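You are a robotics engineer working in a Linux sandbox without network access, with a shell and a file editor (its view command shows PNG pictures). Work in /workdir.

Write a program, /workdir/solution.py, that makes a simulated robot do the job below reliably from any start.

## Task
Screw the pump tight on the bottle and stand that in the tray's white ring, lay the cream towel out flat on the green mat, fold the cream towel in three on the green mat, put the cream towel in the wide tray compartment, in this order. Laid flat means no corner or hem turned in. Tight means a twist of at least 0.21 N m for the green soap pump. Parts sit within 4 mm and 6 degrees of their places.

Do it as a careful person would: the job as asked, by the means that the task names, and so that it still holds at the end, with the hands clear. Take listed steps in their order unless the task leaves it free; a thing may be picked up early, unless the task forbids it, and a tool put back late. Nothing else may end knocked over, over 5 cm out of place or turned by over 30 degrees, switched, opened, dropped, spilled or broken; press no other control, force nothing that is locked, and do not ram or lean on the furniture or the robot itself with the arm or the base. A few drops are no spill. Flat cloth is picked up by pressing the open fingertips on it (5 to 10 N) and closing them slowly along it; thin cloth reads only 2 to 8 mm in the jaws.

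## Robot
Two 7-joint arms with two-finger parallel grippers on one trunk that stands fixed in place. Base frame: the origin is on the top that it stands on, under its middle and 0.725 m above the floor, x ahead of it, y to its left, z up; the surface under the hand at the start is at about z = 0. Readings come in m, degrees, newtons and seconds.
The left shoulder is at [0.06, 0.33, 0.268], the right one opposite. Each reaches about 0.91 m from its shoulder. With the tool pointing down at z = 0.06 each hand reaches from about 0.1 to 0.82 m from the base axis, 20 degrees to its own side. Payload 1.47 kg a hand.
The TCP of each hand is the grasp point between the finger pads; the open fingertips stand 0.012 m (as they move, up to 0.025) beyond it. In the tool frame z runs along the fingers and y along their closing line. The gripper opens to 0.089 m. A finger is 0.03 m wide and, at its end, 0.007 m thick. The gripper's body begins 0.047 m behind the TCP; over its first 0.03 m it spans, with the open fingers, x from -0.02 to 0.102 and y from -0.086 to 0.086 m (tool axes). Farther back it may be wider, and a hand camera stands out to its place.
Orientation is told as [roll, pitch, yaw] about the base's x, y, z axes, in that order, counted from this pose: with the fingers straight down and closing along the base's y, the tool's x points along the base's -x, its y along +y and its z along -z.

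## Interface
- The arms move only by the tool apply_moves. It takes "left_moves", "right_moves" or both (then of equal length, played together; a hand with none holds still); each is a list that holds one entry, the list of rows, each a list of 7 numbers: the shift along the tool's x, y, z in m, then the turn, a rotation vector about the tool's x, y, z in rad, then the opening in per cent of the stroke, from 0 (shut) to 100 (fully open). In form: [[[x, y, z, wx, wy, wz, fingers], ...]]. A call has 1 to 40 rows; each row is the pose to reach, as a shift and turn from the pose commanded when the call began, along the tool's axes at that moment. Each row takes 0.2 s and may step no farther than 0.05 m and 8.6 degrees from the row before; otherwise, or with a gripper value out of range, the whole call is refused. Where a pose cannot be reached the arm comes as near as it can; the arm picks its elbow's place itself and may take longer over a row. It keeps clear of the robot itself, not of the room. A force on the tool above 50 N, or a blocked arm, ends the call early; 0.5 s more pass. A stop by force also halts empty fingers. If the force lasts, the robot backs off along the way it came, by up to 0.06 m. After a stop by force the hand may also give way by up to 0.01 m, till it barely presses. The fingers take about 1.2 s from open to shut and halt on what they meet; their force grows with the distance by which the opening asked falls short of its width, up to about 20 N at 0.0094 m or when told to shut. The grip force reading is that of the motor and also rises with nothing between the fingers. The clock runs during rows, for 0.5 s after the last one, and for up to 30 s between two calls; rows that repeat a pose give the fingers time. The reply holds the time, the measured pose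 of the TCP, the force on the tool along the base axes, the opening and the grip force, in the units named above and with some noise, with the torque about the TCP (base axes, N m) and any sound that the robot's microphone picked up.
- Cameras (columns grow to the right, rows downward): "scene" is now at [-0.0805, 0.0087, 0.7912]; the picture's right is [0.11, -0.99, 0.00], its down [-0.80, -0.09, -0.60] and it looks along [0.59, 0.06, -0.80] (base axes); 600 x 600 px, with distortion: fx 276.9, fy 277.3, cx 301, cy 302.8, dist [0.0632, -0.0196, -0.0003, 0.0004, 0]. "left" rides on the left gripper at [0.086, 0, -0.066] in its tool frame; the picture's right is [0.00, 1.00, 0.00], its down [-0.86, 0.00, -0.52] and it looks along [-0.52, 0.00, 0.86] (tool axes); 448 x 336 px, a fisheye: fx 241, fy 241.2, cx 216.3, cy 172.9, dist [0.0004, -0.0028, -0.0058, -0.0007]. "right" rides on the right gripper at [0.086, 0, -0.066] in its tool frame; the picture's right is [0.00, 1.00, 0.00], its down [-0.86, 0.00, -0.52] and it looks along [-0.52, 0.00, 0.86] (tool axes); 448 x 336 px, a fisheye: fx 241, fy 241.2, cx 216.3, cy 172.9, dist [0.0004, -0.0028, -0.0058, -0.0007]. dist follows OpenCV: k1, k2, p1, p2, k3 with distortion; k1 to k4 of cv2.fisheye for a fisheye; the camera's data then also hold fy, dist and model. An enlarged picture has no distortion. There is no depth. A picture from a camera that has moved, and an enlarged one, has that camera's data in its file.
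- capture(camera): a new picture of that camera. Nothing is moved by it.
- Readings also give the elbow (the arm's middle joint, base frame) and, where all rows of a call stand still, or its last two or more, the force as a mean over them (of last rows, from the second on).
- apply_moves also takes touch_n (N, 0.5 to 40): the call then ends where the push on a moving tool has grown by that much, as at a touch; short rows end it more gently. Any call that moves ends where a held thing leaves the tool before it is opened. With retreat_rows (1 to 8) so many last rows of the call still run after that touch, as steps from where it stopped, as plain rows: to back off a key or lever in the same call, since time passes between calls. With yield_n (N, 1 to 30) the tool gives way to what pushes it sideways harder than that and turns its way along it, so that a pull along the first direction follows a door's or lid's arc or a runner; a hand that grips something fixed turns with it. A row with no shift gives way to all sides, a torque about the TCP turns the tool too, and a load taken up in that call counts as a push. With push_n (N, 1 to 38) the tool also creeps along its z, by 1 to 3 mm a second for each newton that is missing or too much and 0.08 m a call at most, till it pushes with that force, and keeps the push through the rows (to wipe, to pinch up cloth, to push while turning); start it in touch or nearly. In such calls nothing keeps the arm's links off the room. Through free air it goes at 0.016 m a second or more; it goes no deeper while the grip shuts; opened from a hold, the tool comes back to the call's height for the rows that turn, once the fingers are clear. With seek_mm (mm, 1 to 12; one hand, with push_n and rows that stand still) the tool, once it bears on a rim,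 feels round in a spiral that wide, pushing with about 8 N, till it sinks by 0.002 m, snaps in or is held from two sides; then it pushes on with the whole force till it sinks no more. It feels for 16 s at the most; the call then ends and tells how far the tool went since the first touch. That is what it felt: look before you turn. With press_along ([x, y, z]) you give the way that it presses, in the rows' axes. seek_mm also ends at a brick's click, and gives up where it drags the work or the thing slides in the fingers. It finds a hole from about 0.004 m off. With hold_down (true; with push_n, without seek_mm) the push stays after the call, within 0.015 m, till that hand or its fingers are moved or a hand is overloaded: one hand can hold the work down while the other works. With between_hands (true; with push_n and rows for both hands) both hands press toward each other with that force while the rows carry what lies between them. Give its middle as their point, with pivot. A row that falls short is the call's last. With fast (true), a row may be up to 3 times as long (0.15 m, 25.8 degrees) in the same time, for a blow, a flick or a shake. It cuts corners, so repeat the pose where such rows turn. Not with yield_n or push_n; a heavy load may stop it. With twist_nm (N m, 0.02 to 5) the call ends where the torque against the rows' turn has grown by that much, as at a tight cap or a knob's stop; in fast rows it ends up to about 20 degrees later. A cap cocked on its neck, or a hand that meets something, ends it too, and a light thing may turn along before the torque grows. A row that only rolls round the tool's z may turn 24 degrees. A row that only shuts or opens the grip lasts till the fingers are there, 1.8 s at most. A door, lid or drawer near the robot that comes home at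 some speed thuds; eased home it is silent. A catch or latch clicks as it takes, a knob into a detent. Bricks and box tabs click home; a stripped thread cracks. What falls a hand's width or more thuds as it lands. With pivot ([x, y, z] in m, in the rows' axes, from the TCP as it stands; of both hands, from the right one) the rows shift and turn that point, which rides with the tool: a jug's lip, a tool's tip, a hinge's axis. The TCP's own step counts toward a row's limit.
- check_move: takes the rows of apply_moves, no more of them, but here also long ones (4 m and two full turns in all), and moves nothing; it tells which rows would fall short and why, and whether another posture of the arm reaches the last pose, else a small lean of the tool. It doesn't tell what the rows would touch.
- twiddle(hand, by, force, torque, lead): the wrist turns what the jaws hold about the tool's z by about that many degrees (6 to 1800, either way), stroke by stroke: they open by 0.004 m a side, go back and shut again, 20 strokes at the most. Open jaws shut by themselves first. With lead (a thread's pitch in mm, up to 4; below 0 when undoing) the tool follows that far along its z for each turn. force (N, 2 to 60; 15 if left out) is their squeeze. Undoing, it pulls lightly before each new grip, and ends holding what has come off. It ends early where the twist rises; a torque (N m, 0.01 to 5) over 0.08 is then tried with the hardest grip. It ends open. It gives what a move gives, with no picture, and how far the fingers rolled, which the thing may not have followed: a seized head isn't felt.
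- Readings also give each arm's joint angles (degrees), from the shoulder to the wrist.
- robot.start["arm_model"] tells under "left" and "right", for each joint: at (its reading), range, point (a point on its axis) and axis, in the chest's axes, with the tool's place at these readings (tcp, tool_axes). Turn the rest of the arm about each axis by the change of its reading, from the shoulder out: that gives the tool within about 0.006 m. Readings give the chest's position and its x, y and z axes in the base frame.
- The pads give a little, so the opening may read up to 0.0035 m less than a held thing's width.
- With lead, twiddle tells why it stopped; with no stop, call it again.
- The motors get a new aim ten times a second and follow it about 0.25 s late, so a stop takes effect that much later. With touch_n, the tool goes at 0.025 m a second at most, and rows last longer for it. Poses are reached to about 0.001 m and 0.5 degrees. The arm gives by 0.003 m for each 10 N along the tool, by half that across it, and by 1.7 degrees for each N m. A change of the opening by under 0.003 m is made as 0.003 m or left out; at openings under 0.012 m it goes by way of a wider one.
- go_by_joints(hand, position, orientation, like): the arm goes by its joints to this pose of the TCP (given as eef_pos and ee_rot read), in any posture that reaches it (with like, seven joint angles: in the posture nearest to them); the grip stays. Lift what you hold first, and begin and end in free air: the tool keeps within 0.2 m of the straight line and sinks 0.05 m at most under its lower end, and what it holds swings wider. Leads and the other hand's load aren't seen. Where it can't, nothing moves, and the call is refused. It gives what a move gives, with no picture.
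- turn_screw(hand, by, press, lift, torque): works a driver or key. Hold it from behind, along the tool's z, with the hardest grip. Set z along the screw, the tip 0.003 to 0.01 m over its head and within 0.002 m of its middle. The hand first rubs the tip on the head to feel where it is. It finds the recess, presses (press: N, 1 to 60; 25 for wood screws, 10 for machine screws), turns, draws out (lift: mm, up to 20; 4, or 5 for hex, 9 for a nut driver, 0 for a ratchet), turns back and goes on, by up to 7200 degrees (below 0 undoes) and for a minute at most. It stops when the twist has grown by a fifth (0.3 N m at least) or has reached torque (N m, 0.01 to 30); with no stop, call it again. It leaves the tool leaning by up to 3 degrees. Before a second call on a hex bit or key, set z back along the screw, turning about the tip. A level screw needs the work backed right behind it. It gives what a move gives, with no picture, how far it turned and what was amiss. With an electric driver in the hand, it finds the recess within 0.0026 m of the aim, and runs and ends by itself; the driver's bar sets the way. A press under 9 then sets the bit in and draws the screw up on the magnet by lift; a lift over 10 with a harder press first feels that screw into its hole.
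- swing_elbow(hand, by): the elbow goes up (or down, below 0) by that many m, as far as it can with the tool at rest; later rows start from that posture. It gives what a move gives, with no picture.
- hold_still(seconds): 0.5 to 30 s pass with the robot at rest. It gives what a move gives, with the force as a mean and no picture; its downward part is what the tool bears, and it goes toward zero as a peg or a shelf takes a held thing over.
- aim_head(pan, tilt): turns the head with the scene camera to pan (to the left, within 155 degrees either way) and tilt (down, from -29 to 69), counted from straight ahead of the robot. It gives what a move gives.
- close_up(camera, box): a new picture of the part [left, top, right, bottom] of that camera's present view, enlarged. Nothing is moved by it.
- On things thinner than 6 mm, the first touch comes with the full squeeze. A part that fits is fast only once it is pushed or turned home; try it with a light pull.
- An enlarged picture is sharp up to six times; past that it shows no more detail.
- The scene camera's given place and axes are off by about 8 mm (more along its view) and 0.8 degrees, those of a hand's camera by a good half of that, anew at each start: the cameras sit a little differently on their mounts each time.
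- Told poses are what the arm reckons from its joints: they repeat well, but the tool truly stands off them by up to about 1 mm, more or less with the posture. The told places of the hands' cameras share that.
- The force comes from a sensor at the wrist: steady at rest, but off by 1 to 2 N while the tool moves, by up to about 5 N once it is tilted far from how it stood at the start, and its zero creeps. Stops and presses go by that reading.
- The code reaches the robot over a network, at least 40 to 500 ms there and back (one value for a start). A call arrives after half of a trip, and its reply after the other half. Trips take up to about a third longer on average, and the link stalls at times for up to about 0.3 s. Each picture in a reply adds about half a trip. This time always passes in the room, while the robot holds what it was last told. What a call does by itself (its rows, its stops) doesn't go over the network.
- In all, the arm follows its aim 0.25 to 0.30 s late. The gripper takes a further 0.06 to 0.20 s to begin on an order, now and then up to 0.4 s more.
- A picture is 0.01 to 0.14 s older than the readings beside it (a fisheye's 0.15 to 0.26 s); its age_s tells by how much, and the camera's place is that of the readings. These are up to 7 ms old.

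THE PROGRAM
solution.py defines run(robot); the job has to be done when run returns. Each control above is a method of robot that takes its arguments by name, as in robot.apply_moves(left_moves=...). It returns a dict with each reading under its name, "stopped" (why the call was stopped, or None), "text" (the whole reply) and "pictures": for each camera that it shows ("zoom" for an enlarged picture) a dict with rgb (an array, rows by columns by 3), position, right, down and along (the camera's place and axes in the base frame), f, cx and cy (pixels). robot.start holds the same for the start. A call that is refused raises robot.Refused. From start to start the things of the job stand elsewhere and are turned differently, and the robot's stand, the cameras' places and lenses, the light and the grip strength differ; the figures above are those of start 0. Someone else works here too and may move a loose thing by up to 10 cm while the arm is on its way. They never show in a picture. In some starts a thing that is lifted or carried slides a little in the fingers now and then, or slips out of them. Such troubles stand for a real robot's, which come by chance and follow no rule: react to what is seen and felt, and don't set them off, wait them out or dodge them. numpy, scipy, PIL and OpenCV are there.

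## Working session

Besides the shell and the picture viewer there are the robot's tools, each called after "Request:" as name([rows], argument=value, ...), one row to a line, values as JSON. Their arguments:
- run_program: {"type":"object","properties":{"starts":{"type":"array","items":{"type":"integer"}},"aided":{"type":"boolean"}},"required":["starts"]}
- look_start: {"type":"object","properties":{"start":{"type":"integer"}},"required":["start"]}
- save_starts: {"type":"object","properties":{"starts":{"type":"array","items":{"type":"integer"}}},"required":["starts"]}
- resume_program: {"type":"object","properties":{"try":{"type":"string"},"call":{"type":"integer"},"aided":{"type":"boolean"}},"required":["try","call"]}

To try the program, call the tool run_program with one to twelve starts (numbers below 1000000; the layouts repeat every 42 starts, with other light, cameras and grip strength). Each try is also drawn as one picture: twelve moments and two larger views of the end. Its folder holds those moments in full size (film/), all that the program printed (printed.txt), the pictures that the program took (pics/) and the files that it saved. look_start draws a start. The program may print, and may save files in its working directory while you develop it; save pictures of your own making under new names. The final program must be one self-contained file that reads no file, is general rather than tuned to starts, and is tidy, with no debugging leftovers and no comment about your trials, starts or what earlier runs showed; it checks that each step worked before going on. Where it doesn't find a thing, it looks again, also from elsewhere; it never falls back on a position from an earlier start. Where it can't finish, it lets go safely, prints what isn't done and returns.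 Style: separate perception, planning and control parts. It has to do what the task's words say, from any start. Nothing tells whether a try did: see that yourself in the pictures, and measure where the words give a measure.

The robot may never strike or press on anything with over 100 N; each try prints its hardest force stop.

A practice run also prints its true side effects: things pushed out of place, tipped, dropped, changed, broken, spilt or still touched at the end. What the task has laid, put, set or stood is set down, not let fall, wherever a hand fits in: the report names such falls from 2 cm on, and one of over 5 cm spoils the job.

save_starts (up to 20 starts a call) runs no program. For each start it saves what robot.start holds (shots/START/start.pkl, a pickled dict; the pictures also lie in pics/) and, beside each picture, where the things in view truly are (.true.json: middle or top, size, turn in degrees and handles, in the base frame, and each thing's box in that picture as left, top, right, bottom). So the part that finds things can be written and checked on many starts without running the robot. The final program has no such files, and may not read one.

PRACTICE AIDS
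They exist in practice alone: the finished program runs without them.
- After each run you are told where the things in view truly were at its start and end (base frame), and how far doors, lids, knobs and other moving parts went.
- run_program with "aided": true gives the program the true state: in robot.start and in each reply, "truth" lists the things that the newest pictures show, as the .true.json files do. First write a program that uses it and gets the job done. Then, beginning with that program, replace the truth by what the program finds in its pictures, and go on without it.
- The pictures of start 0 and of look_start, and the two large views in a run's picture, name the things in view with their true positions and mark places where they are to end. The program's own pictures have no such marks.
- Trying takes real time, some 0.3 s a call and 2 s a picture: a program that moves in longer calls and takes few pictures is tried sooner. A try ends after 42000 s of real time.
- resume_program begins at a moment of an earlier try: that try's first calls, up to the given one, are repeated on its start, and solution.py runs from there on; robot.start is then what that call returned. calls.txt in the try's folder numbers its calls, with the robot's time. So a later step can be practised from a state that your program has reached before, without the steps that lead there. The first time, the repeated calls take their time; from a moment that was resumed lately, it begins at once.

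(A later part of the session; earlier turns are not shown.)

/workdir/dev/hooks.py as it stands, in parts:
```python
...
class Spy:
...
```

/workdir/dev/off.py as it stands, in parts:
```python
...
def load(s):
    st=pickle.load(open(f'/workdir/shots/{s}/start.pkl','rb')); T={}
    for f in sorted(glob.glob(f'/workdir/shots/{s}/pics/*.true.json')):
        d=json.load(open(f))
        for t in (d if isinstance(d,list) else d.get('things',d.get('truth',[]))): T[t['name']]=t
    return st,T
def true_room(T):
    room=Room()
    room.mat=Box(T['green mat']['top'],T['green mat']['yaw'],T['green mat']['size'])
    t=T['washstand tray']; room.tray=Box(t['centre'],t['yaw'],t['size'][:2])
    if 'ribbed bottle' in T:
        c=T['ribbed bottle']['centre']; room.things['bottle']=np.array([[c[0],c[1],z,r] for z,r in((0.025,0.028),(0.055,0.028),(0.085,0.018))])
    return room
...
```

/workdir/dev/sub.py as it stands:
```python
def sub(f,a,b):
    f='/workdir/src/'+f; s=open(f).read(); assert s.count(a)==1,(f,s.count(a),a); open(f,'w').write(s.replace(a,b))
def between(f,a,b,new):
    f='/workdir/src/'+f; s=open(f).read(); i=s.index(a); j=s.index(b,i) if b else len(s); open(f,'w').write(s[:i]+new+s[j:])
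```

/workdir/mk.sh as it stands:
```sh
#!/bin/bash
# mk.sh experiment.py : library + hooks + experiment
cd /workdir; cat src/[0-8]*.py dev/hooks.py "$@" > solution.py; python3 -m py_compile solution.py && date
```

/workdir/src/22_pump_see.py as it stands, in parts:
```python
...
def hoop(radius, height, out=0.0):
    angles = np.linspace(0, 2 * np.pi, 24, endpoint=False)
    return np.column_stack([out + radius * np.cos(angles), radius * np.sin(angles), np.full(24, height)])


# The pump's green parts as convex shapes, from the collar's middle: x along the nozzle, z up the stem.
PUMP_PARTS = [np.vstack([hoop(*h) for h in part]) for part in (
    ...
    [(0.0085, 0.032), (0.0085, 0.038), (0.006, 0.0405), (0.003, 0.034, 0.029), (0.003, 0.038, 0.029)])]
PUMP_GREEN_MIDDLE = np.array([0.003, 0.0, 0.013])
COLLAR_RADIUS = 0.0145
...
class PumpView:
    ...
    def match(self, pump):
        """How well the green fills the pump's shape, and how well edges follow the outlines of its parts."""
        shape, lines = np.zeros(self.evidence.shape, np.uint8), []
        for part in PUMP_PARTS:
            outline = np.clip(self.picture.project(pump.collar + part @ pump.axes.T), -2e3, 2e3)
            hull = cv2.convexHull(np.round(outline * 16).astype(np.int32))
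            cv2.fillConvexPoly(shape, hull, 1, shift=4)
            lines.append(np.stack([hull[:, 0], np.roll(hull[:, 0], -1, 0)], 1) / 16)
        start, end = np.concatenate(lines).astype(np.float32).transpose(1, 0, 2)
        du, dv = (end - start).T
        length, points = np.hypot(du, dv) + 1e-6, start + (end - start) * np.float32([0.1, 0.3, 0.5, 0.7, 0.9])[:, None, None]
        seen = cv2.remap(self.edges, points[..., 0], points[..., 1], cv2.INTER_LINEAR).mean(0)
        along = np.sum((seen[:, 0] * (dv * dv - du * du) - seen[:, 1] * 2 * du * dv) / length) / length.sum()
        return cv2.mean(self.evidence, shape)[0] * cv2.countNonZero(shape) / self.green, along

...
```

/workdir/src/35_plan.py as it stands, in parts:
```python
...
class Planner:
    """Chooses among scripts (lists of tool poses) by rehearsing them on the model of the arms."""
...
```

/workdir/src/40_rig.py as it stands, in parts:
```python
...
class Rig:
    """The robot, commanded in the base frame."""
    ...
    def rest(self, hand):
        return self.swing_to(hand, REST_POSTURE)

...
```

View /workdir/v/a.png

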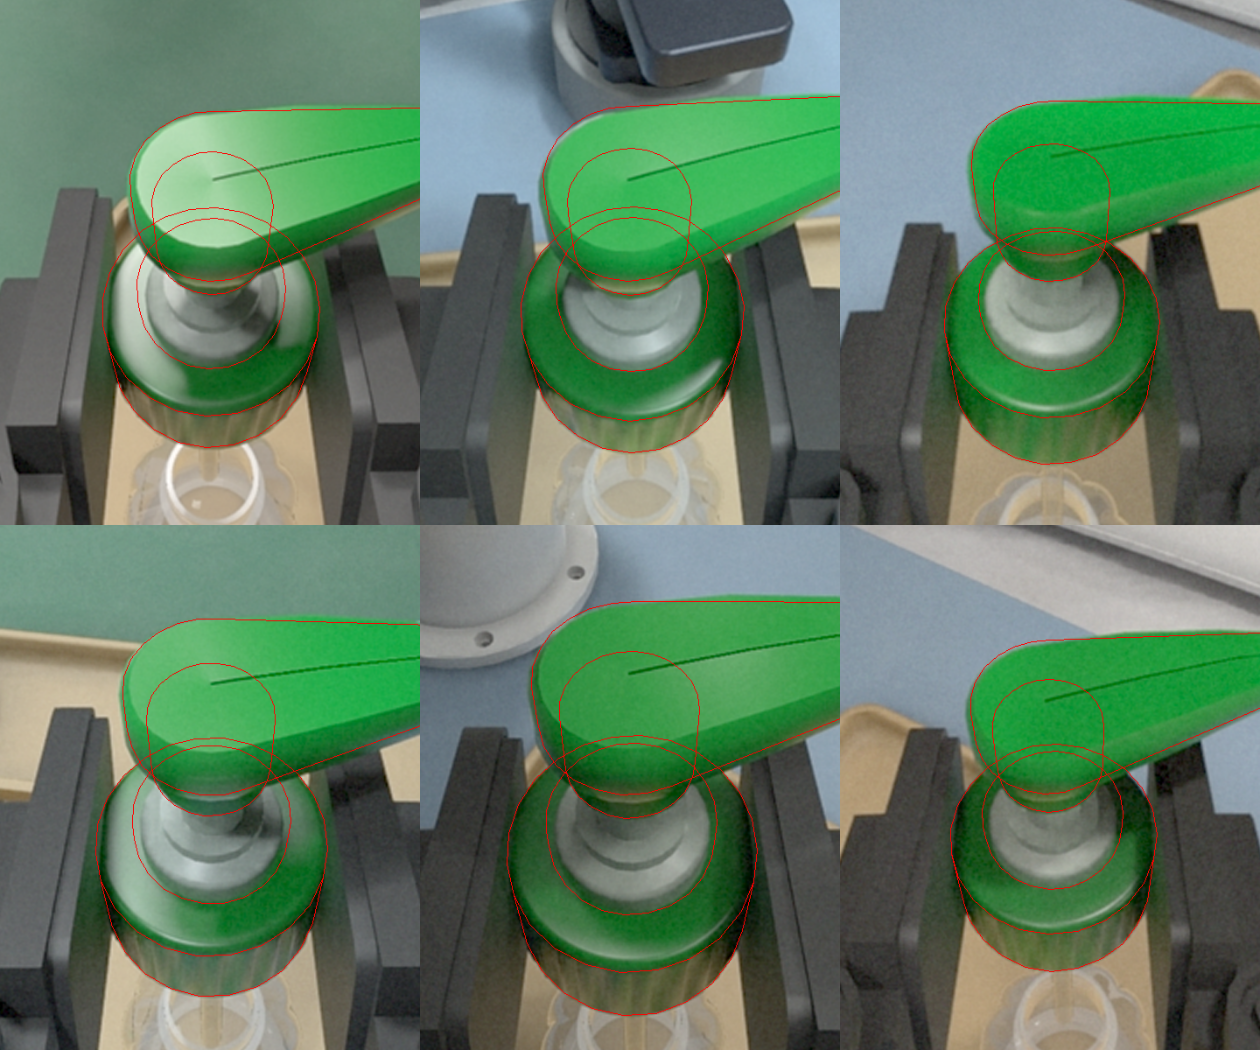

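```bash
cd /workdir; python3 - <<'E'
exec(open('/workdir/dev/sub.py').read())
f='22_pump_see.py'
between(f,"# The pump's green parts as convex","PUMP_GREEN_MIDDLE",'''# The pump's parts as convex shapes, green or not, from the collar's middle: x along the nozzle, z up the stem.
PUMP_PARTS = [(np.vstack([hoop(*h) for h in part]), green) for part, green in (
    ([(0.0145, -0.0085), (0.0145, 0.006), (0.012, 0.0085)], 1),
    ([(0.0145, 0.006)], 1),
    ([(0.0088, 0.0085), (0.0088, 0.0115)], 0),
    ([(0.0065, 0.024), (0.0065, 0.033)], 1),
    ([(0.0085, 0.032), (0.0085, 0.038), (0.006, 0.0405), (0.003, 0.034, 0.029), (0.003, 0.038, 0.029)], 1))]
''')
sub(f,"for part in PUMP_PARTS:","for part, green in PUMP_PARTS:")
sub(f,"cv2.fillConvexPoly(shape, hull, 1, shift=4)","cv2.fillConvexPoly(shape, hull, green, shift=4)")
E
cat dev/sub.py; sed -n 1,22p src/22_pump_see.py | tail -16; python3 /tmp/h2.py
```

```text
def sub(f,a,b):
    f='/workdir/src/'+f; s=open(f).read(); assert s.count(a)==1,(f,s.count(a),a); open(f,'w').write(s.replace(a,b))
def between(f,a,b,new):
    f='/workdir/src/'+f; s=open(f).read(); i=s.index(a); j=s.index(b,i) if b else len(s); open(f,'w').write(s[:i]+new+s[j:])

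# The pump's parts as convex shapes, green or not, from the collar's middle: x along the nozzle, z up the stem.
PUMP_PARTS = [(np.vstack([hoop(*h) for h in part]), green) for part, green in (
    ([(0.0145, -0.0085), (0.0145, 0.006), (0.012, 0.0085)], 1),
    ([(0.0145, 0.006)], 1),
    ([(0.0088, 0.0085), (0.0088, 0.0115)], 0),
    ([(0.0065, 0.024), (0.0065, 0.033)], 1),
    ([(0.0085, 0.032), (0.0085, 0.038), (0.006, 0.0405), (0.003, 0.034, 0.029), (0.003, 0.038, 0.029)], 1))]
PUMP_GREEN_MIDDLE = np.array([0.003, 0.0, 0.013])
COLLAR_RADIUS = 0.0145
BOTTLE_RADIUS = 0.025
NECK_HEIGHT = 0.091
# White circles: radius, how far beside it the white has ended, and height over the floor that they stand on.
NECK_CIRCLE = (0.0116, 0.0035, NECK_HEIGHT)
BASE_CIRCLE = (0.0205, 0.005, 0.004)
RING_CIRCLE = (0.029, 0.0045, 0.007)
0/c056     -20 |  -0.3  0.6 -0.1 m0.77 e0.23 |  -0.2  0.2  0.4 m0.76 e0.23 |  -0.3  1.7 -1.6 m0.79 e0.22 0.3s
0/c070     -23 |  -1.8  0.9 -0.9 m0.94 e0.26 |  -1.9  0.9 -0.6 m0.94 e0.26 |  -1.8  1.2 -1.0 m0.94 e0.26 0.3s
0/c086     -23 |   0.1  2.1 -1.5 m0.91 e0.23 |   0.2  1.7 -1.5 m0.91 e0.23 |  -0.1  2.3 -1.5 m0.91 e0.23 0.3s
0/c150     -17 |  -0.2 -0.5  1.3 m0.83 e0.26 |  -0.0 -0.7  1.4 m0.83 e0.26 |  -0.2  0.2 -0.2 m0.86 e0.25 0.3s
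0/c166     -17 |  -0.2  0.1  0.6 m0.90 e0.26 |  -0.1 -0.3  1.0 m0.89 e0.26 |  -0.3  0.4  0.3 m0.90 e0.26 0.3s
11/c059    -20 |  -1.8  0.6 -0.4 m0.91 e0.25 |  -1.8  0.3 -0.1 m0.91 e0.25 |  -1.9  0.5 -0.3 m0.91 e0.25 0.3s
11/c115    -20 |  -2.3  0.6  0.4 m0.92 e0.25 |  -2.2  0.6  0.5 m0.92 e0.25 |  -2.2  0.5  0.4 m0.92 e0.25 0.3s
11/c172    -20 |  -1.7  0.5 -0.5 m0.90 e0.25 |  -1.7  0.4 -0.4 m0.90 e0.25 |  -1.7  0.6 -0.7 m0.90 e0.25 0.3s
11/c228    -20 |  -1.2  0.5 -0.1 m0.90 e0.25 |  -1.2  0.2  0.2 m0.89 e0.25 |  -1.3  0.8 -0.3 m0.90 e0.25 0.3s
11/c284    -21 |  -1.7  0.0 -0.0 m0.90 e0.24 |  -1.7  0.1 -0.1 m0.90 e0.24 |  -1.8  0.3 -0.2 m0.90 e0.24 0.3s
2/c063     -20 |  -0.6 -0.0 -0.0 m0.73 e0.24 |  -0.5 -0.8  0.9 m0.71 e0.24 |  -0.6  0.1 -0.4 m0.74 e0.23 0.3s
2/c077     -19 |  -2.1 -0.8  0.1 m0.91 e0.27 |  -2.1 -1.0  0.3 m0.90 e0.27 |  -2.1 -0.7 -0.1 m0.91 e0.27 0.3s
2/c096     -20 |  -2.1 -0.8  0.3 m0.92 e0.28 |  -2.1 -1.0  0.6 m0.92 e0.28 |  -2.1 -0.9  0.3 m0.92 e0.28 0.3s
29/c057    -16 |  -0.9 -1.5  0.8 m0.89 e0.25 |  -0.6 -2.3  1.4 m0.87 e0.25 |  -0.9 -1.5  1.0 m0.89 e0.25 0.3s
29/c067    -16 |   0.2 -2.9  1.7 m0.84 e0.25 |   0.3 -3.2  2.1 m0.83 e0.25 |   0.2 -2.9  1.7 m0.84 e0.25 0.3s
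29/c113     -9 |  -0.6 -0.9 -0.9 m0.92 e0.27 |  -0.5 -1.1 -0.4 m0.92 e0.27 |  -0.7 -0.6 -1.1 m0.93 e0.27 0.3s
29/c128     -9 |  -0.2 -1.1 -0.1 m0.88 e0.26 |   0.3 -2.1  1.3 m0.86 e0.26 |  -0.2 -1.0 -0.4 m0.88 e0.26 0.2s
29/c143     -9 |  -1.4 -0.8 -1.0 m0.92 e0.27 |  -1.3 -1.1 -0.7 m0.91 e0.27 |  -1.4 -0.7 -1.2 m0.92 e0.27 0.3s
35/c057    -15 |   0.1 -1.1  0.5 m0.93 e0.30 |   0.0 -1.1  0.6 m0.93 e0.30 |  -0.0 -0.8  0.3 m0.93 e0.29 0.3s
35/c077    -15 |  -0.0 -0.2  0.6 m0.88 e0.28 |  -0.1 -0.0  0.6 m0.89 e0.28 |  -0.4  0.8 -0.3 m0.91 e0.28 0.3s
35/c124    -14 |  -0.1 -1.1  0.1 m0.94 e0.31 |   0.1 -1.5  0.4 m0.93 e0.31 |  -0.1 -1.0  0.1 m0.94 e0.31 0.3s
35/c147    -26 |  -0.4 -0.7  0.0 m0.91 e0.27 |  -0.5 -0.4  0.0 m0.91 e0.27 |  -0.5 -0.4 -0.0 m0.91 e0.27 0.3s
35/c190    -21 |  -0.3 -0.7  0.6 m0.92 e0.31 |  -0.2 -0.8  0.7 m0.92 e0.31 |  -0.3 -0.5  0.4 m0.92 e0.31 0.3s
39/c060    -19 |  -0.4 -0.2 -0.0 m0.92 e0.25 |  -0.6  0.1  0.2 m0.92 e0.25 |  -0.5  0.1 -0.3 m0.92 e0.25 0.3s
39/c083    -19 |   0.1 -0.1  0.2 m0.90 e0.25 |   0.2 -0.7  1.2 m0.89 e0.25 |  -0.1  0.5 -0.5 m0.91 e0.25 0.3s
43/c058    -17 |  -1.2 -1.6  0.7 m0.90 e0.26 |  -1.1 -1.8  1.1 m0.89 e0.27 |  -1.2 -1.4  0.7 m0.89 e0.26 0.3s
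43/c098    -18 |  -0.5 -1.5  1.0 m0.91 e0.27 |  -0.4 -1.6  1.2 m0.91 e0.27 |  -0.4 -1.4  0.9 m0.91 e0.27 0.3s
52/c073    -20 |  -1.5  0.3  0.6 m0.76 e0.23 |  -1.5 -0.0  1.1 m0.75 e0.23 |  -1.6  0.4  0.7 m0.76 e0.23 0.3s
52/c156    -18 |  -1.1 -1.9  2.4 m0.84 e0.26 |  -0.4 -4.5  5.1 m0.77 e0.27 |  -1.4 -0.6  0.7 m0.86 e0.25 0.3s
52/c179    -26 |  -1.2  0.2 -1.3 m0.87 e0.27 |  -1.3  0.8 -1.4 m0.88 e0.26 |  -1.1  0.1 -1.6 m0.87 e0.27 0.3s
52/c264    -19 |  -1.9 -1.8  0.2 m0.91 e0.28 |  -2.0 -1.8  0.3 m0.91 e0.28 |  -2.0 -1.6  0.0 m0.91 e0.27 0.3s
52/c273    -19 |  -1.4 -1.4  0.2 m0.91 e0.28 |  -1.5 -1.5  0.5 m0.91 e0.28 |  -1.5 -1.3  0.1 m0.91 e0.27 0.3s
58/c057    -16 |  -1.7 -1.2  1.6 m0.85 e0.25 |  -1.8 -1.1  1.6 m0.85 e0.25 |  -1.7 -1.2  1.1 m0.86 e0.25 0.3s
58/c071    -16 |  -1.0 -1.8  0.9 m0.88 e0.26 |  -1.0 -2.0  0.9 m0.88 e0.26 |  -1.1 -1.7  0.6 m0.89 e0.26 0.3s
58/c085    -16 |  -0.2 -1.6  0.3 m0.94 e0.27 |  -0.1 -1.7  0.7 m0.93 e0.28 |  -0.1 -1.9  1.3 m0.92 e0.27 0.3s
63/c056    -20 |  -1.2 -0.2  0.2 m0.90 e0.23 |  -1.3 -0.1  0.0 m0.90 e0.23 |  -1.2 -0.1 -0.2 m0.90 e0.23 0.3s
63/c070    -15 |  -0.7 -2.1  0.9 m0.86 e0.24 |  -0.5 -2.6  1.5 m0.85 e0.25 |  -0.7 -2.1  1.0 m0.85 e0.24 0.3s
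63/c091     -2 |   0.4 -2.7  1.0 m0.87 e0.23 |   0.9 -3.7  2.5 m0.84 e0.24 |   0.3 -2.3  0.3 m0.88 e0.22 0.3s
63/c113     13 |   0.8 -2.7 -0.4 m0.94 e0.22 |   0.9 -2.8 -0.3 m0.94 e0.22 |   0.8 -2.6 -0.8 m0.94 e0.22 0.3s
63/c169    -17 |  -0.7 -1.5  0.7 m0.90 e0.26 |  -0.7 -1.6  0.9 m0.89 e0.26 |  -0.8 -1.2  0.6 m0.90 e0.26 0.3s
80/c057    -14 |  -1.4 -0.5  0.1 m0.92 e0.25 |  -1.1 -1.1  0.8 m0.90 e0.25 |  -1.2 -0.7  0.2 m0.92 e0.25 0.3s
80/c075    -17 |  -1.0  0.5 -0.6 m0.91 e0.23 |  -1.0  0.3 -0.4 m0.91 e0.23 |  -1.1  0.7 -0.8 m0.91 e0.23 0.3s
80/c093    -18 |  -1.1  0.7 -0.9 m0.92 e0.23 |  -0.9  0.1 -0.5 m0.91 e0.23 |  -1.0  0.6 -0.9 m0.92 e0.23 0.3s
80/c113    -13 |  -0.8 -0.7  0.0 m0.89 e0.25 |  -0.7 -1.0  0.4 m0.88 e0.25 |  -0.8 -0.6 -0.2 m0.89 e0.24 0.3s
80/c131    -13 |  -1.0 -0.9  0.9 m0.88 e0.26 |  -1.0 -1.1  0.9 m0.88 e0.26 |  -1.0 -0.8  0.4 m0.89 e0.26 0.3s
```

```bash
cd /workdir; cat src/24_towel_see.py src/37_cloth_plan.py src/60_towel.py dev/e7.py
```

```text
# ---------------------------------------------------------------- perception: the towel

class Corner:
    """A point of the towel's outline; `inward` is the bearing that halves its angle."""

    def __init__(self, point, inward, angle=90.0, fault=0.0, index=0):
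        self.point, self.inward, self.angle, self.fault, self.index = at_height(point, 0.0), inward, angle, fault, index

    def hem(self, sense):
        """The way in which the outline leaves the corner: forwards (1) or backwards (-1)."""
        return heading(self.inward - sense * self.angle / 2)


def fit_line(points):
    """Middle, direction and roughness of the line through level points."""
    middle = points.mean(0)
    _, spread, axes = np.linalg.svd(points[:, :2] - middle[:2], full_matrices=False)
    direction = at_height(axes[0], 0.0)
    return middle, direction * np.sign(direction @ (points[-1] - points[0])), spread[1] / np.sqrt(len(points))


class Outline:
    """The towel as seen from above: its area, its counter-clockwise outline and the corners on that."""

    STEP = 0.002

    def __init__(self, picture, centre, radius, hidden=None, height=0.004):
        self.view = view = TopView(picture, centre, radius, 0.0015, height)
        self.area, self.points, self.corners = 0.0, np.zeros((0, 3)), []
        hues = picture.hues(cv2.GaussianBlur(view.colours, (0, 0), 1.0)) - HUES[TOWEL]
        bright = view.colours.max(-1) > 24
        cloth = bright & (hues[..., 0] > -0.19) & (hues[..., 0] < 0.12) & (np.abs(hues[..., 1] + 0.015) < 0.095)
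        unseen = ~cloth & ~np.isin(view.kind, (MAT, TABLE, TRAY))
        if hidden is not None:
            unseen |= hidden(view.points)
            cloth &= ~unseen
        self.unseen = ndimage.binary_opening(unseen, iterations=4)
        labels, count = ndimage.label(ndimage.binary_opening(cloth, iterations=2))
        if not count:
            return
        cloth = labels == 1 + np.argmax(np.bincount(labels.ravel())[1:])
        hull = cv2.fillConvexPoly(np.zeros(cloth.shape, np.uint8), cv2.convexHull(np.argwhere(cloth)[:, ::-1].copy()), 1)
        self.mask = ndimage.binary_fill_holes(ndimage.binary_closing(cloth | (hull.astype(bool) & self.unseen), iterations=2))
        border = max(cv2.findContours(self.mask.astype(np.uint8), cv2.RETR_EXTERNAL, cv2.CHAIN_APPROX_NONE)[0], key=len)
        self.area = self.mask.sum() * view.cell ** 2
        if self.area > 0.001:
            self._trace(view.place(border[:, 0, ::-1]) * [1, 1, 0])
            self._find_corners()

    def _trace(self, points):
        points = ndimage.gaussian_filter1d(points, 1.0, axis=0, mode="wrap")
        if np.cross(points, np.roll(points, -1, 0))[:, 2].sum() < 0:
            points = points[::-1]
        run = np.r_[0, np.cumsum(np.linalg.norm(np.diff(points, axis=0), axis=1))]
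        self.points = np.stack([np.interp(np.arange(0, run[-1], self.STEP), run, p) for p in points.T], 1)

    def section(self, first, last):
        return self.points[np.arange(first, first + (last - first) % len(self.points) + 1) % len(self.points)]

    def _find_corners(self):
        ahead, behind = (np.roll(self.points, -k, 0) - self.points for k in (12, -12))
        angles = np.degrees(np.arctan2(np.cross(ahead, behind)[:, 2], np.sum(ahead * behind, 1))) % 360
        doubtful = ndimage.binary_dilation(self.unseen, iterations=5).astype(np.float32)
        for i in np.flatnonzero((angles == ndimage.minimum_filter1d(angles, 17, mode="wrap")) & (angles < 140)):
            (a, back, rough_a), (b, on, rough_b) = fit_line(self.section(i - 20, i - 3)[::-1]), fit_line(self.section(i + 3, i + 20))
            angle = (bearing(back) - bearing(on)) % 360
            tip = self.points[i]
            meeting = a + back * np.cross(b - a, on)[2] / (np.cross(back, on)[2] + 1e-9)
            blunt = min(np.linalg.norm(meeting - tip), 0.02)
            fault = np.sqrt(((angle - 87) / 24) ** 2 + (rough_a ** 2 + rough_b ** 2) / 0.0016 ** 2 + (blunt / 0.007) ** 2)
            fault += 3 * self.view.at(doubtful, self.section(i - 6, i + 6)).max()
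            point = meeting if blunt < 0.006 else tip
            self.corners.append(Corner(point, bearing(on) + angle / 2, angle, fault, i))

    def best_corners(self):
        """Corners in the order in which they are likely to be the towel's own: clean, and standing out."""
        middle = self.points.mean(0)
        return sorted(self.corners, key=lambda c: c.fault - 8 * np.linalg.norm(c.point - middle))

    def nearest(self, point, within):
        near = [c for c in self.corners if np.linalg.norm(c.point - at_height(point, 0)) < within]
        return min(near, key=lambda c: np.linalg.norm(c.point - at_height(point, 0)) + 0.004 * c.fault, default=None)

    def long_sides(self):
        """Pairs of corners with a whole long hem lying open between them, the cleanest first."""
        pairs = []
        for a, b in itertools.permutations(self.corners, 2):
            chord, hem = b.point - a.point, self.section(a.index, b.index)
            length, bow = np.linalg.norm(chord), np.abs(np.cross(hem - a.point, unit(chord))[:, 2]).max()
            if abs(length - TOWEL_SIZE[0] + 0.01) < 0.04 and bow < 0.05 and len(hem) * self.STEP < TOWEL_SIZE[0] + 0.035:
                pairs.append((a.fault + b.fault + 30 * bow, a, b))
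        return sorted(pairs, key=lambda pair: pair[0])

    def flaps(self):
        """Where the towel lies doubled along its diagonal: the notch, and for both flaps their tip and far corner."""
        tips = [c for c in self.corners if c.fault < 1.6]
        for a, b in sorted(itertools.permutations(tips, 2), key=lambda pair: pair[0].fault + pair[1].fault):
            chord, hem = b.point - a.point, self.section(a.index, b.index)
            depth = np.cross(unit(chord), hem - a.point)[:, 2]
            notch = hem[depth.argmax()]
            arms = np.linalg.norm(notch - a.point) + np.linalg.norm(notch - b.point)
            if 0.13 < np.linalg.norm(chord) < 0.3 and depth.max() > 0.025 and len(hem) * self.STEP < arms + 0.015:
                return notch, [(tip, self.far_end(tip.point, notch - tip.point)) for tip in (a, b)]
        return None

    def far_end(self, start, way):
        """The end of the towel that lies farthest from a point, roughly in a given direction."""
        offsets = self.points - start
        index = int(np.argmax(np.linalg.norm(offsets, axis=1) + offsets @ unit(way)))
        tip = self.points[index]
        body = self.view.points[self.mask] * [1, 1, 0]
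        inward = bearing(body[np.linalg.norm(body - tip, axis=1) < 0.06].mean(0) - tip)
        corner = self.nearest(tip, 0.012)
        return corner if corner and corner.fault < 1.6 else Corner(tip, inward, 60.0, 3.0, index)

    def rectangle(self):
        """The rectangle that fits the outline, its length first and pointing to the left."""
        (x, y), size, yaw = cv2.minAreaRect(self.points[:, :2].astype(np.float32) * 1000)
        box = Box([x / 1000, y / 1000], yaw, np.array(size) / 1000)
        for _ in range(3):
            local = box.local(self.points)
            excess = np.abs(local) - box.size / 2
            axis, rows = excess.argmax(1), np.arange(len(local))
            sign = np.sign(local[rows, axis])
            slopes = np.zeros((len(local), 5))
            slopes[rows, axis], slopes[rows, 2 + axis] = sign, 0.5
            slopes[:, 4] = -sign * np.where(axis == 0, local[:, 1], -local[:, 0])
            step = optimize.least_squares(lambda s: slopes @ s - excess.max(1), np.zeros(5), loss="soft_l1", f_scale=0.003).x
            box = Box(box.world(*step[:2]), box.yaw + np.degrees(step[4]), box.size + step[2:4])
        yaw = box.yaw + (90 if box.size[1] > box.size[0] else 0)
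        return Box(box.centre, 90 + wrap(yaw - 90, 180), np.sort(box.size)[::-1])


def hem_strength(picture, start, way):
    """How plainly a hem runs on across the cloth from a point, within some degrees of a direction."""
    light = np.log(cv2.GaussianBlur(picture.rgb.astype(np.float32), (0, 0), 1.0).sum(-1) + 10)
    along, across = np.arange(0.007, 0.04, 0.001)[:, None, None], np.arange(-0.009, 0.0091, 0.0005)[:, None]
    strengths = []
    for yaw in bearing(way) + np.arange(-12, 13, 3):
        strip = picture.sample(at_height(start, 0.008) + along * heading(yaw) + across * heading(yaw + 90), light)
        slope = ndimage.gaussian_filter1d(ndimage.uniform_filter1d(strip, 7, axis=0), 2.0, axis=1, order=1)
        strengths.append(np.abs(np.median(slope, axis=0))[6:-6].max())
    return max(strengths)


# ---------------------------------------------------------------- planning: the towel

PINCH_OPENING = 0.071
PINCH_INSET = 0.025
PINCH_HEIGHT = 0.02
HOVER_HEIGHT = 0.12
LAY_HEIGHT = 0.034


def choose_site(room):
    """Where the flat towel fits best: on the mat, off the tray and the pole, its length across the robot."""
    ticks = np.linspace(-0.5, 0.5, 17)
    rim = np.array([(a, b) for a in ticks for b in ticks if 0.5 in (abs(a), abs(b))]) * TOWEL_SIZE
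    u, v = np.meshgrid(np.arange(-0.15, 0.151, 0.005), np.arange(-0.15, 0.151, 0.005))
    centres = room.mat.world(u.ravel(), v.ravel())
    choices = []
    for yaw in 90 + wrap(room.mat.yaw, 90) + np.array([0, -5, 5, -10, 10]):
        shape = Box([0, 0], yaw, TOWEL_SIZE)
        outline = centres[:, None] + shape.world(rim[:, 0], rim[:, 1])
        margins = [(-room.mat.distance(outline).max(1), 1.0, 0.02), (room.tray.distance(outline).min(1) - 0.005, 2.0, 0.02),
                   (shape.distance(-centres) - 0.05, 2.0, 0.02)]
        merit = -sum(weight * np.maximum(wish - margin, 0) ** 2 for margin, weight, wish in margins)
        merit -= 0.004 * np.sum((centres[:, :2] - [0.4, 0.0]) ** 2, axis=1) + 2e-6 * abs(yaw - 90)
        choices.append((merit.max(), Box(centres[merit.argmax()], yaw, TOWEL_SIZE)))
    return max(choices, key=lambda choice: choice[0])[1]


class Pinch:
    """A way of pinching the cloth at a point; `outlet` is the bearing in which the cloth leaves the fingers."""

    def __init__(self, point, outlet, flip, lean, cost):
        self.point, self.outlet, self.flip, self.lean, self.cost = point, outlet, flip, lean, cost
        self.axes = tool(outlet + flip, lean)

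    def pose(self, height):
        tip = at_height(self.point, height - PINCH_HEIGHT + 0.015 * abs(np.sin(np.radians(self.lean))))
        return tip - self.axes[:, 2] * PINCH_HEIGHT, self.axes

    def approach(self):
        return [self.pose(HOVER_HEIGHT), self.pose(PINCH_HEIGHT)]

    def held(self, position, outlet, lean=(0.0, 0.0)):
        """The pose that holds the cloth at a position with its outlet turned to a bearing."""
        return position, tool(outlet + self.flip, *lean)


def fingers_clear(room, point, outlet):
    """Whether the open fingertips can land at a point without meeting the tray or the pole."""
    tips = Box(point, outlet, [0.034, PINCH_OPENING + 0.03])
    spots = tips.world(*np.meshgrid(np.linspace(-0.5, 0.5, 3) * tips.size[0], np.linspace(-0.5, 0.5, 7) * tips.size[1]))
    return room.tray.distance(spots).min() > 0.004 and np.linalg.norm(spots[..., :2], axis=-1).min() > 0.055


def corner_pinches(room, corner):
    """The better ways of pinching a corner."""
    places = []
    for inset, twist in itertools.product((PINCH_INSET, 0.035, 0.05, 0.07, 0.1), (0, -20, 20, -40, 40)):
        point, outlet = corner.point + heading(corner.inward) * inset, corner.inward + twist
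        if fingers_clear(room, point, outlet):
            places.append((60 * (inset - PINCH_INSET) + abs(twist) / 30, point, outlet))
    return [Pinch(point, outlet, flip, lean, cost + abs(lean) / 20)
            for cost, point, outlet in sorted(places, key=lambda place: place[0])[:3]
            for flip in (0, 180) for lean in (0, 25, -25)]


def leans(hand, point):
    """Leans (angle, bearing) worth trying at a point: outwards for reach, inwards near the arm's own foot."""
    offset = point - [0.06, 0.33 * SIDE[hand], 0.07]
    if np.linalg.norm(offset[:2]) < 0.32 and np.linalg.norm(offset) < 0.45:
        return [(0, 0), (25, 180), (45, 180)]
    if np.linalg.norm(offset) > 0.55:
        return [(0, 0), (25, bearing(offset)), (50, bearing(offset))]
    return [(0, 0)] * 3


# ---------------------------------------------------------------- the job: the towel

HANG_HEIGHT = 0.52
LONG_SPAN = TOWEL_SIZE[0] - 0.035


class Cloth:
    """The hands' skills with the towel."""

    def __init__(self, rig, planner, eyes):
        self.rig, self.planner, self.eyes, self.room = rig, planner, eyes, planner.room
        self.site = choose_site(self.room)
        self.holds = {}

    def pinch(self, hand, pinch):
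        """Pinches the cloth from the hover pose; False if the jaws close on nothing."""
        rig = self.rig
        rig.move(hand, pinch.pose(0.045), grip=percent(PINCH_OPENING), step=0.03)
        rig.move(hand, pinch.pose(0.008), step=0.01, touch_n=3)
        down = (rig.pose(hand)[1].T @ -UP).tolist()
        rig.set_fingers([hand], percent(PINCH_OPENING), 60, 40, 20, 0, push_n=8, press_along=down)
        rig.shift(hand, UP * 0.012, step=0.012)
        if rig.gap(hand) < 0.0015:
            self.let_go([hand])
            return False
        self.holds[hand] = pinch
        return True

    def let_go(self, hands):
        rig = self.rig
        rig.set_fingers(hands, 25, 50, 70)
        rig.follow({hand: [(rig.pose(hand)[0] + UP * 0.09, rig.pose(hand)[1])] for hand in hands}, step=0.03)
        for hand in hands:
            self.holds.pop(hand, None)

    def trail_scripts(self, hand, pinch):
        """Lifts the towel by one point and draws it down again, so that its lowest corner lies out on the mat."""
        aside = self.site.along * SIDE[hand]
        tail, outlet = self.site.centre - aside * 0.07, bearing(-aside)
        way = [tail + UP * HANG_HEIGHT, tail + aside * 0.08 + UP * 0.44, tail + aside * 0.25 + UP * 0.31]
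        return [([pinch.held(point, outlet + slack, leans(hand, point)[k]) for point in way], abs(slack) / 120 + 0.1 * k)
                for slack in (0, -60, 60, -120, 120) for k in range(3)]

    def take_one(self, corner):
        """Pinches a corner with the hand that suits and trails the towel; gives that hand."""
        rig, best = self.rig, []
        for hand in HANDS:
            ways = [(pinch, pinch.approach() + [pinch.pose(0.2)] + script, pinch.cost + cost)
                    for pinch in corner_pinches(self.room, corner) for script, cost in self.trail_scripts(hand, pinch)]
            plans = self.planner.one(hand, [w[1] for w in ways], rig.joints(), [w[2] for w in ways]) if ways else []
            if plans:
                best.append((plans[0].merit, hand, plans, ways))
        if not best:
            return None
        _, hand, plans, ways = max(best, key=lambda b: b[0])
        plan = rig.begin(hand, plans)
        self.eyes.confirm(hand, corner)
        if not self.pinch(hand, ways[plan.index][0]):
            return None
        rig.move(hand, *plan.poses[2:4], step=0.03, rest=8)
        rig.move(hand, *plan.poses[4:], step=0.02)
        return hand

    def lay_scripts(self, hand, pinch, span, drop, sense):
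        """Holds the towel up by two points `span` apart and lays it down, drawing it along `sense` times x."""
        site = self.site
        aside, onward = site.along * SIDE[hand], -site.across * sense
        end = site.centre + aside * span / 2 + onward * (drop / 2 - 0.018)
        start = end - onward * (drop + 0.02)
        outlet = bearing(-aside - onward * (0.9 if drop > 0.22 else 0.3))
        middle = site.centre + aside * 0.15 + UP * (drop + 0.09)
        way = [middle, middle + aside * (span / 2 - 0.15), start + UP * (drop + 0.04), start + onward * 0.07 + UP * (drop - 0.02),
               end - onward * 0.04 + UP * (LAY_HEIGHT + 0.015), end + UP * LAY_HEIGHT]
        return [([pinch.held(point, outlet + slack, leans(hand, point)[k]) for point in way], abs(slack) / 40 + 0.2 * k)
                for slack in (0, -30, 30, -70, 70) for k in range(3)]

    def plan_two(self, corners, span, drop, sense):
        """Plans pinching the given corners, with what the other hand already holds, and laying the towel down."""
        rig, ways = self.rig, {}
        for hand in HANDS:
            if hand in corners:
                starts = [(p, p.approach() + [p.pose(0.07)], p.cost) for p in corner_pinches(self.room, corners[hand])]
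            else:
                starts = [(self.holds[hand], [rig.pose(hand)] * 3, 0.0)]
            ways[hand] = [(pinch, start + script, cost + extra) for pinch, start, cost in starts
                          for script, extra in self.lay_scripts(hand, pinch, span, drop, sense)]
            if not ways[hand]:
                return None
        plans = self.planner.both({h: [w[1] for w in ways[h]] for h in HANDS}, rig.joints(),
                                  {h: [w[2] for w in ways[h]] for h in HANDS}, [h for h in HANDS if h not in corners])
        for hand in plans or ():
            plans[hand].pinch = ways[hand][plans[hand].index][0]
        return plans

    def stretch(self, limit):
        """Draws the hands apart until the cloth is taut; gives the distance between them."""
        rig = self.rig
        (left, left_axes), (right, right_axes) = rig.pose("left"), rig.pose("right")
        more = unit(left - right) * (limit - np.linalg.norm(left - right)) / 2
        rig.follow({"left": [(left + more, left_axes)], "right": [(right - more, right_axes)]}, step=0.004, touch_n=3)
        return float(np.linalg.norm(rig.pose("left")[0] - rig.pose("right")[0]))

    def take_two(self, corners, span, drop, senses):
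        """Pinches the corners, stretches the towel between the hands and lays it down; gives the span felt."""
        rig = self.rig
        options = [(plans, cost) for sense, cost in senses for plans in [self.plan_two(corners, span, drop, sense)] if plans]
        if not options:
            return None
        plans = max(options, key=lambda option: option[0]["left"].merit - option[1])[0]
        for hand in corners:
            rig.begin(hand, [plans[hand]])
            self.eyes.confirm(hand, corners[hand])
        for hand in corners:
            if not self.pinch(hand, plans[hand].pinch):
                return None
        rig.follow({hand: plans[hand].poses[2:4] for hand in HANDS}, step=0.03)
        felt = self.stretch(span + 0.05)
        self.eyes.note("stretched", felt)
        wider = {hand: self.site.along * SIDE[hand] * (felt - 0.012 - span) / 2 for hand in HANDS}
        way = {hand: [(p + wider[hand], r) for p, r in plans[hand].poses[4:]] for hand in HANDS}
        rig.follow({hand: way[hand][:2] for hand in HANDS}, step=0.025, rest=6)
        self.eyes.note("hanging", felt)
        rig.follow({hand: way[hand][2:] for hand in HANDS}, step=0.018)
        return felt


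class Corner:
    def __init__(s,point,inward): s.point,s.inward=at_height(point,0),inward
class TruthEyes:
    def __init__(s,spy,rig): s.spy,s.rig=spy,rig
    def C(s): return np.array(s.spy.truth['cream towel']['own_corners'])
    def confirm(s,hand,corner): s.rig.picture(hand); log('   corner',corner.point,corner.inward)
    def note(s,what,v=None,pic=False):
        log('NOTE',what,v); tw(s.spy)
        if pic or what=='hanging': s.rig.picture('scene',s.site.centre+UP*0.05,0.36)
def bis(C,i,j,k): return bearing(unit(at_height(C[j]-C[i],0))+unit(at_height(C[k]-C[i],0)))
def run(robot):
    spy=Spy(robot); room=true_room(spy); pl=Planner(robot.start,room); rig=Rig(spy,pl); eyes=TruthEyes(spy,rig)
    try:
        cl=Cloth(rig,pl,eyes); site=eyes.site=cl.site; log('site',site.centre,site.yaw)
        rig.rest('left'); rig.rest('right'); eyes.note('start',pic=True)
        C=eyes.C(); d=turn(UP,-45)@unit(at_height(C[3]-C[2],0))
        hand=cl.take_one(Corner(C[2],bearing(d))); eyes.note('trailed',hand,True); o=OTHER[hand]
        C=eyes.C(); senses=[(1,0),(-1,0)]
        felt=cl.take_two({o:Corner(C[0],bearing(C[2]-C[0]))},0.42,0.2,senses); eyes.note('M',felt)
        cl.let_go([o]); rig.rest(o); eyes.note('M free',pic=True)
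        C=eyes.C()
        felt=cl.take_two({o:Corner(C[1],bis(C,1,0,2))},LONG_SPAN,0.24,senses); eyes.note('laid',felt)
        cl.let_go(HANDS); rig.rest('left'); rig.rest('right'); eyes.note('free',pic=True)
    except Exception: log(_tb.format_exc()); print('EXC')
```

```bash
cd /workdir; grep -n "^#4[5-9] \|^#5[01] " runs/018_start12/log.txt | cut -c1-200; python3 - <<'E'
import pickle,numpy as np
d=pickle.load(open('/workdir/runs/018_start12/c048.pkl','rb')); print({k:np.round(np.degrees(v)) for k,v in d['joints'].items()})
E
cat > dev/e11.py <<'E'
def run(robot):
    spy=Spy(robot); room=true_room(spy); pl=Planner(robot.start,room); rig=Rig(spy,pl)
    rig.rest('right'); rig.rest('left')
    for rows in ([[0,0,0.02,0,0,0,100]],[[0,0,0.02,0,0,0,100],[0,0,0.9,0,0,0,100]],[[-0.4,-0.1,0,0,0,0,100],[-0.45,-0.66,0.0,0,0,0,100]]):
        r=robot.check_move(left_moves=[rows]); print({k:v for k,v in r.items() if k!='pictures'})
    r=robot.check_move(left_moves=[[[0,0,0.02,0,0,0,100]]],right_moves=[[[0,0,0.02,0,0,0,100]]]); print(r['text'])
E
./mk.sh dev/e11.py
```

```text
70:#45 apply  t=70.2/277 l p=[0.4966,0.3298,0.7406] r=[-0.5,72.1,179.3] F=[-0.2,-1.2,1.3] T=[0.04,0.16,0.18] g=0.0619/0.1
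71:#46 go_by  t=73.6/291 l p=[0.229,-0.2961,0.1448] r=[0.1,1.4,17.6] F=[-0.1,-0.2,-0.2] T=[0.04,-0.02,0.0] g=0.0619/0.0
72:#47 apply  t=75.4/296 l p=[0.2278,-0.2969,0.1438] r=[0.1,1.4,17.6] F=[0.0,0.0,0.0] T=[0.0,-0.01,0.0] g=0.0619/0.1
73:#48 close_up {'camera': 'left', 'box': [167, 84, 265, 181]}
76:#49 apply  t=76.8/303 l p=[0.2279,-0.2976,0.1301] r=[0.1,1.4,17.6] F=[0.0,-0.6,0.3] T=[0.09,0.01,0.0] g=0.0619/0.0
80:#50 apply  t=78.8/309 l p=[0.228,-0.2971,0.1299] r=[0.0,1.5,17.6] F=[0.0,-0.3,-0.2] T=[0.05,0.0,0.0] g=0.0888/0.2
81:#51 apply  t=79.9/313 l p=[0.2286,-0.2967,0.1735] r=[0.0,1.5,17.6] F=[-0.2,-0.1,-0.3] T=[0.02,-0.03,0.0] g=0.0888/0.1
{'left': array([ 69.,  40.,   9.,  74.,  -5.,  66., -85.]), 'right': array([ -1., -32.,   0., 100.,   1.,  40.,  -0.])}
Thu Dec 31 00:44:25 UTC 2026
```

Request:
run_program(starts=[12], aided=true)

```text
start 12: the program ran to its end; ended at 7 s after 6 calls; force stops 0; side effects: none; picture: runs/019_start12/film.png
truly, at the start (base frame, m): washstand tray middle [0.294, -0.342, 0.01], turned -169.0 degrees; ribbed bottle middle [0.283, -0.415, 0.051], turned -169.0 degrees; green soap pump middle [0.261, -0.289, 0.02], turned 107.0 degrees; cream towel middle [0.369, 0.046, 0.019], its own corners [[0.257, 0.046, 0.005], [0.332, -0.028, 0.005], [0.445, -0.096, 0.006], [0.288, 0.073, 0.059]], 30% lying open; green mat top [0.335, -0.03, 0.0], turned -90.0 degrees; wide tray compartment top [0.26, -0.348, 0.005], turned -169.0 degrees
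truly, at the end (base frame, m): washstand tray middle [0.294, -0.342, 0.01], turned -169.0 degrees; ribbed bottle middle [0.283, -0.415, 0.051], turned -169.0 degrees; green soap pump middle [0.261, -0.289, 0.02], turned 107.0 degrees; cream towel middle [0.369, 0.046, 0.019], its own corners [[0.257, 0.046, 0.005], [0.332, -0.028, 0.005], [0.445, -0.096, 0.006], [0.288, 0.073, 0.059]], 30% lying open; green mat top [0.335, -0.03, 0.0], turned -90.0 degrees; wide tray compartment top [0.26, -0.348, 0.005], turned -169.0 degrees
n mat', 'top': [0.335, -0.03, 0.0], 'size': [0.5, 0.4], 'yaw': -90.0}, {'name': 'wide tray compartment', 'top': [0.26, -0.348, 0.005], 'size': [0.178, 0.306], 'yaw': -169.0}]}
{'stopped': None, 'text': 'left hand would fall short: row 2 (row 2: the arm is stretched; short by 0.518 m and 0.0 degrees; no clear posture reaches the last pose from here)', 'left hand would fall short': 'row 2 (row 2: the arm is stretched; short by 0.518 m and 0.0 degrees; no clear posture reaches the last pose from here)', 'truth': [{'name': 'washstand tray', 'centre': [0.294, -0.342, 0.01], 'size': [0.26, 0.32, 0.02], 'yaw': -169.0, 'tilt': 0, 'foot_top_z': [0.0, 0.02]}, {'name': 'ribbed bottle', 'centre': [0.283, -0.415, 0.051], 'size': [0.05, 0.05, 0.09], 'yaw': -169.0, 'tilt': 0, 'foot_top_z': [0.006, 0.096]}, {'name': 'green soap pump', 'centre': [0.261, -0.289, 0.02], 'size': [0.029, 0.029, 0.094], 'yaw': 107.0, 'tilt': 90, 'foot_top_z': [0.001, 0.039]}, {'name': 'cream towel', 'centre': [0.369, 0.046, 0.019], 'corners': [[0.445, -0.096, 0.006], [0.479, -0.025, 0.005], [0.366, 0.162, 0.019], [0.256, 0.065, 0.009]], 'top_z': 0.059, 'own_corners': [[0.257, 0.046, 0.005], [0.332, -0.028, 0.005], [0.445, -0.096, 0.006], [0.288, 0.073, 0.059]], 'lies_open': 0.3}, {'name':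 'green mat', 'top': [0.335, -0.03, 0.0], 'size': [0.5, 0.4], 'yaw': -90.0}, {'name': 'wide tray compartment', 'top': [0.26, -0.348, 0.005], 'size': [0.178, 0.306], 'yaw': -169.0}]}
{'stopped': None, 'text': 'every row is in reach', 'every row is in reach': '', 'truth': [{'name': 'washstand tray', 'centre': [0.294, -0.342, 0.01], 'size': [0.26, 0.32, 0.02], 'yaw': -169.0, 'tilt': 0, 'foot_top_z': [0.0, 0.02]}, {'name': 'ribbed bottle', 'centre': [0.283, -0.415, 0.051], 'size': [0.05, 0.05, 0.09], 'yaw': -169.0, 'tilt': 0, 'foot_top_z': [0.006, 0.096]}, {'name': 'green soap pump', 'centre': [0.261, -0.289, 0.02], 'size': [0.029, 0.029, 0.094], 'yaw': 107.0, 'tilt': 90, 'foot_top_z': [0.001, 0.039]}, {'name': 'cream towel', 'centre': [0.369, 0.046, 0.019], 'corners': [[0.445, -0.096, 0.006], [0.479, -0.025, 0.005], [0.366, 0.162, 0.019], [0.256, 0.065, 0.009]], 'top_z': 0.059, 'own_corners': [[0.257, 0.046, 0.005], [0.332, -0.028, 0.005], [0.445, -0.096, 0.006], [0.288, 0.073, 0.059]], 'lies_open': 0.3}, {'name': 'green mat', 'top': [0.335, -0.03, 0.0], 'size': [0.5, 0.4], 'yaw': -90.0}, {'name': 'wide tray compartment', 'top': [0.26, -0.348, 0.005], 'size': [0.178, 0.306], 'yaw': -169.0}]}
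every row is in reach
```

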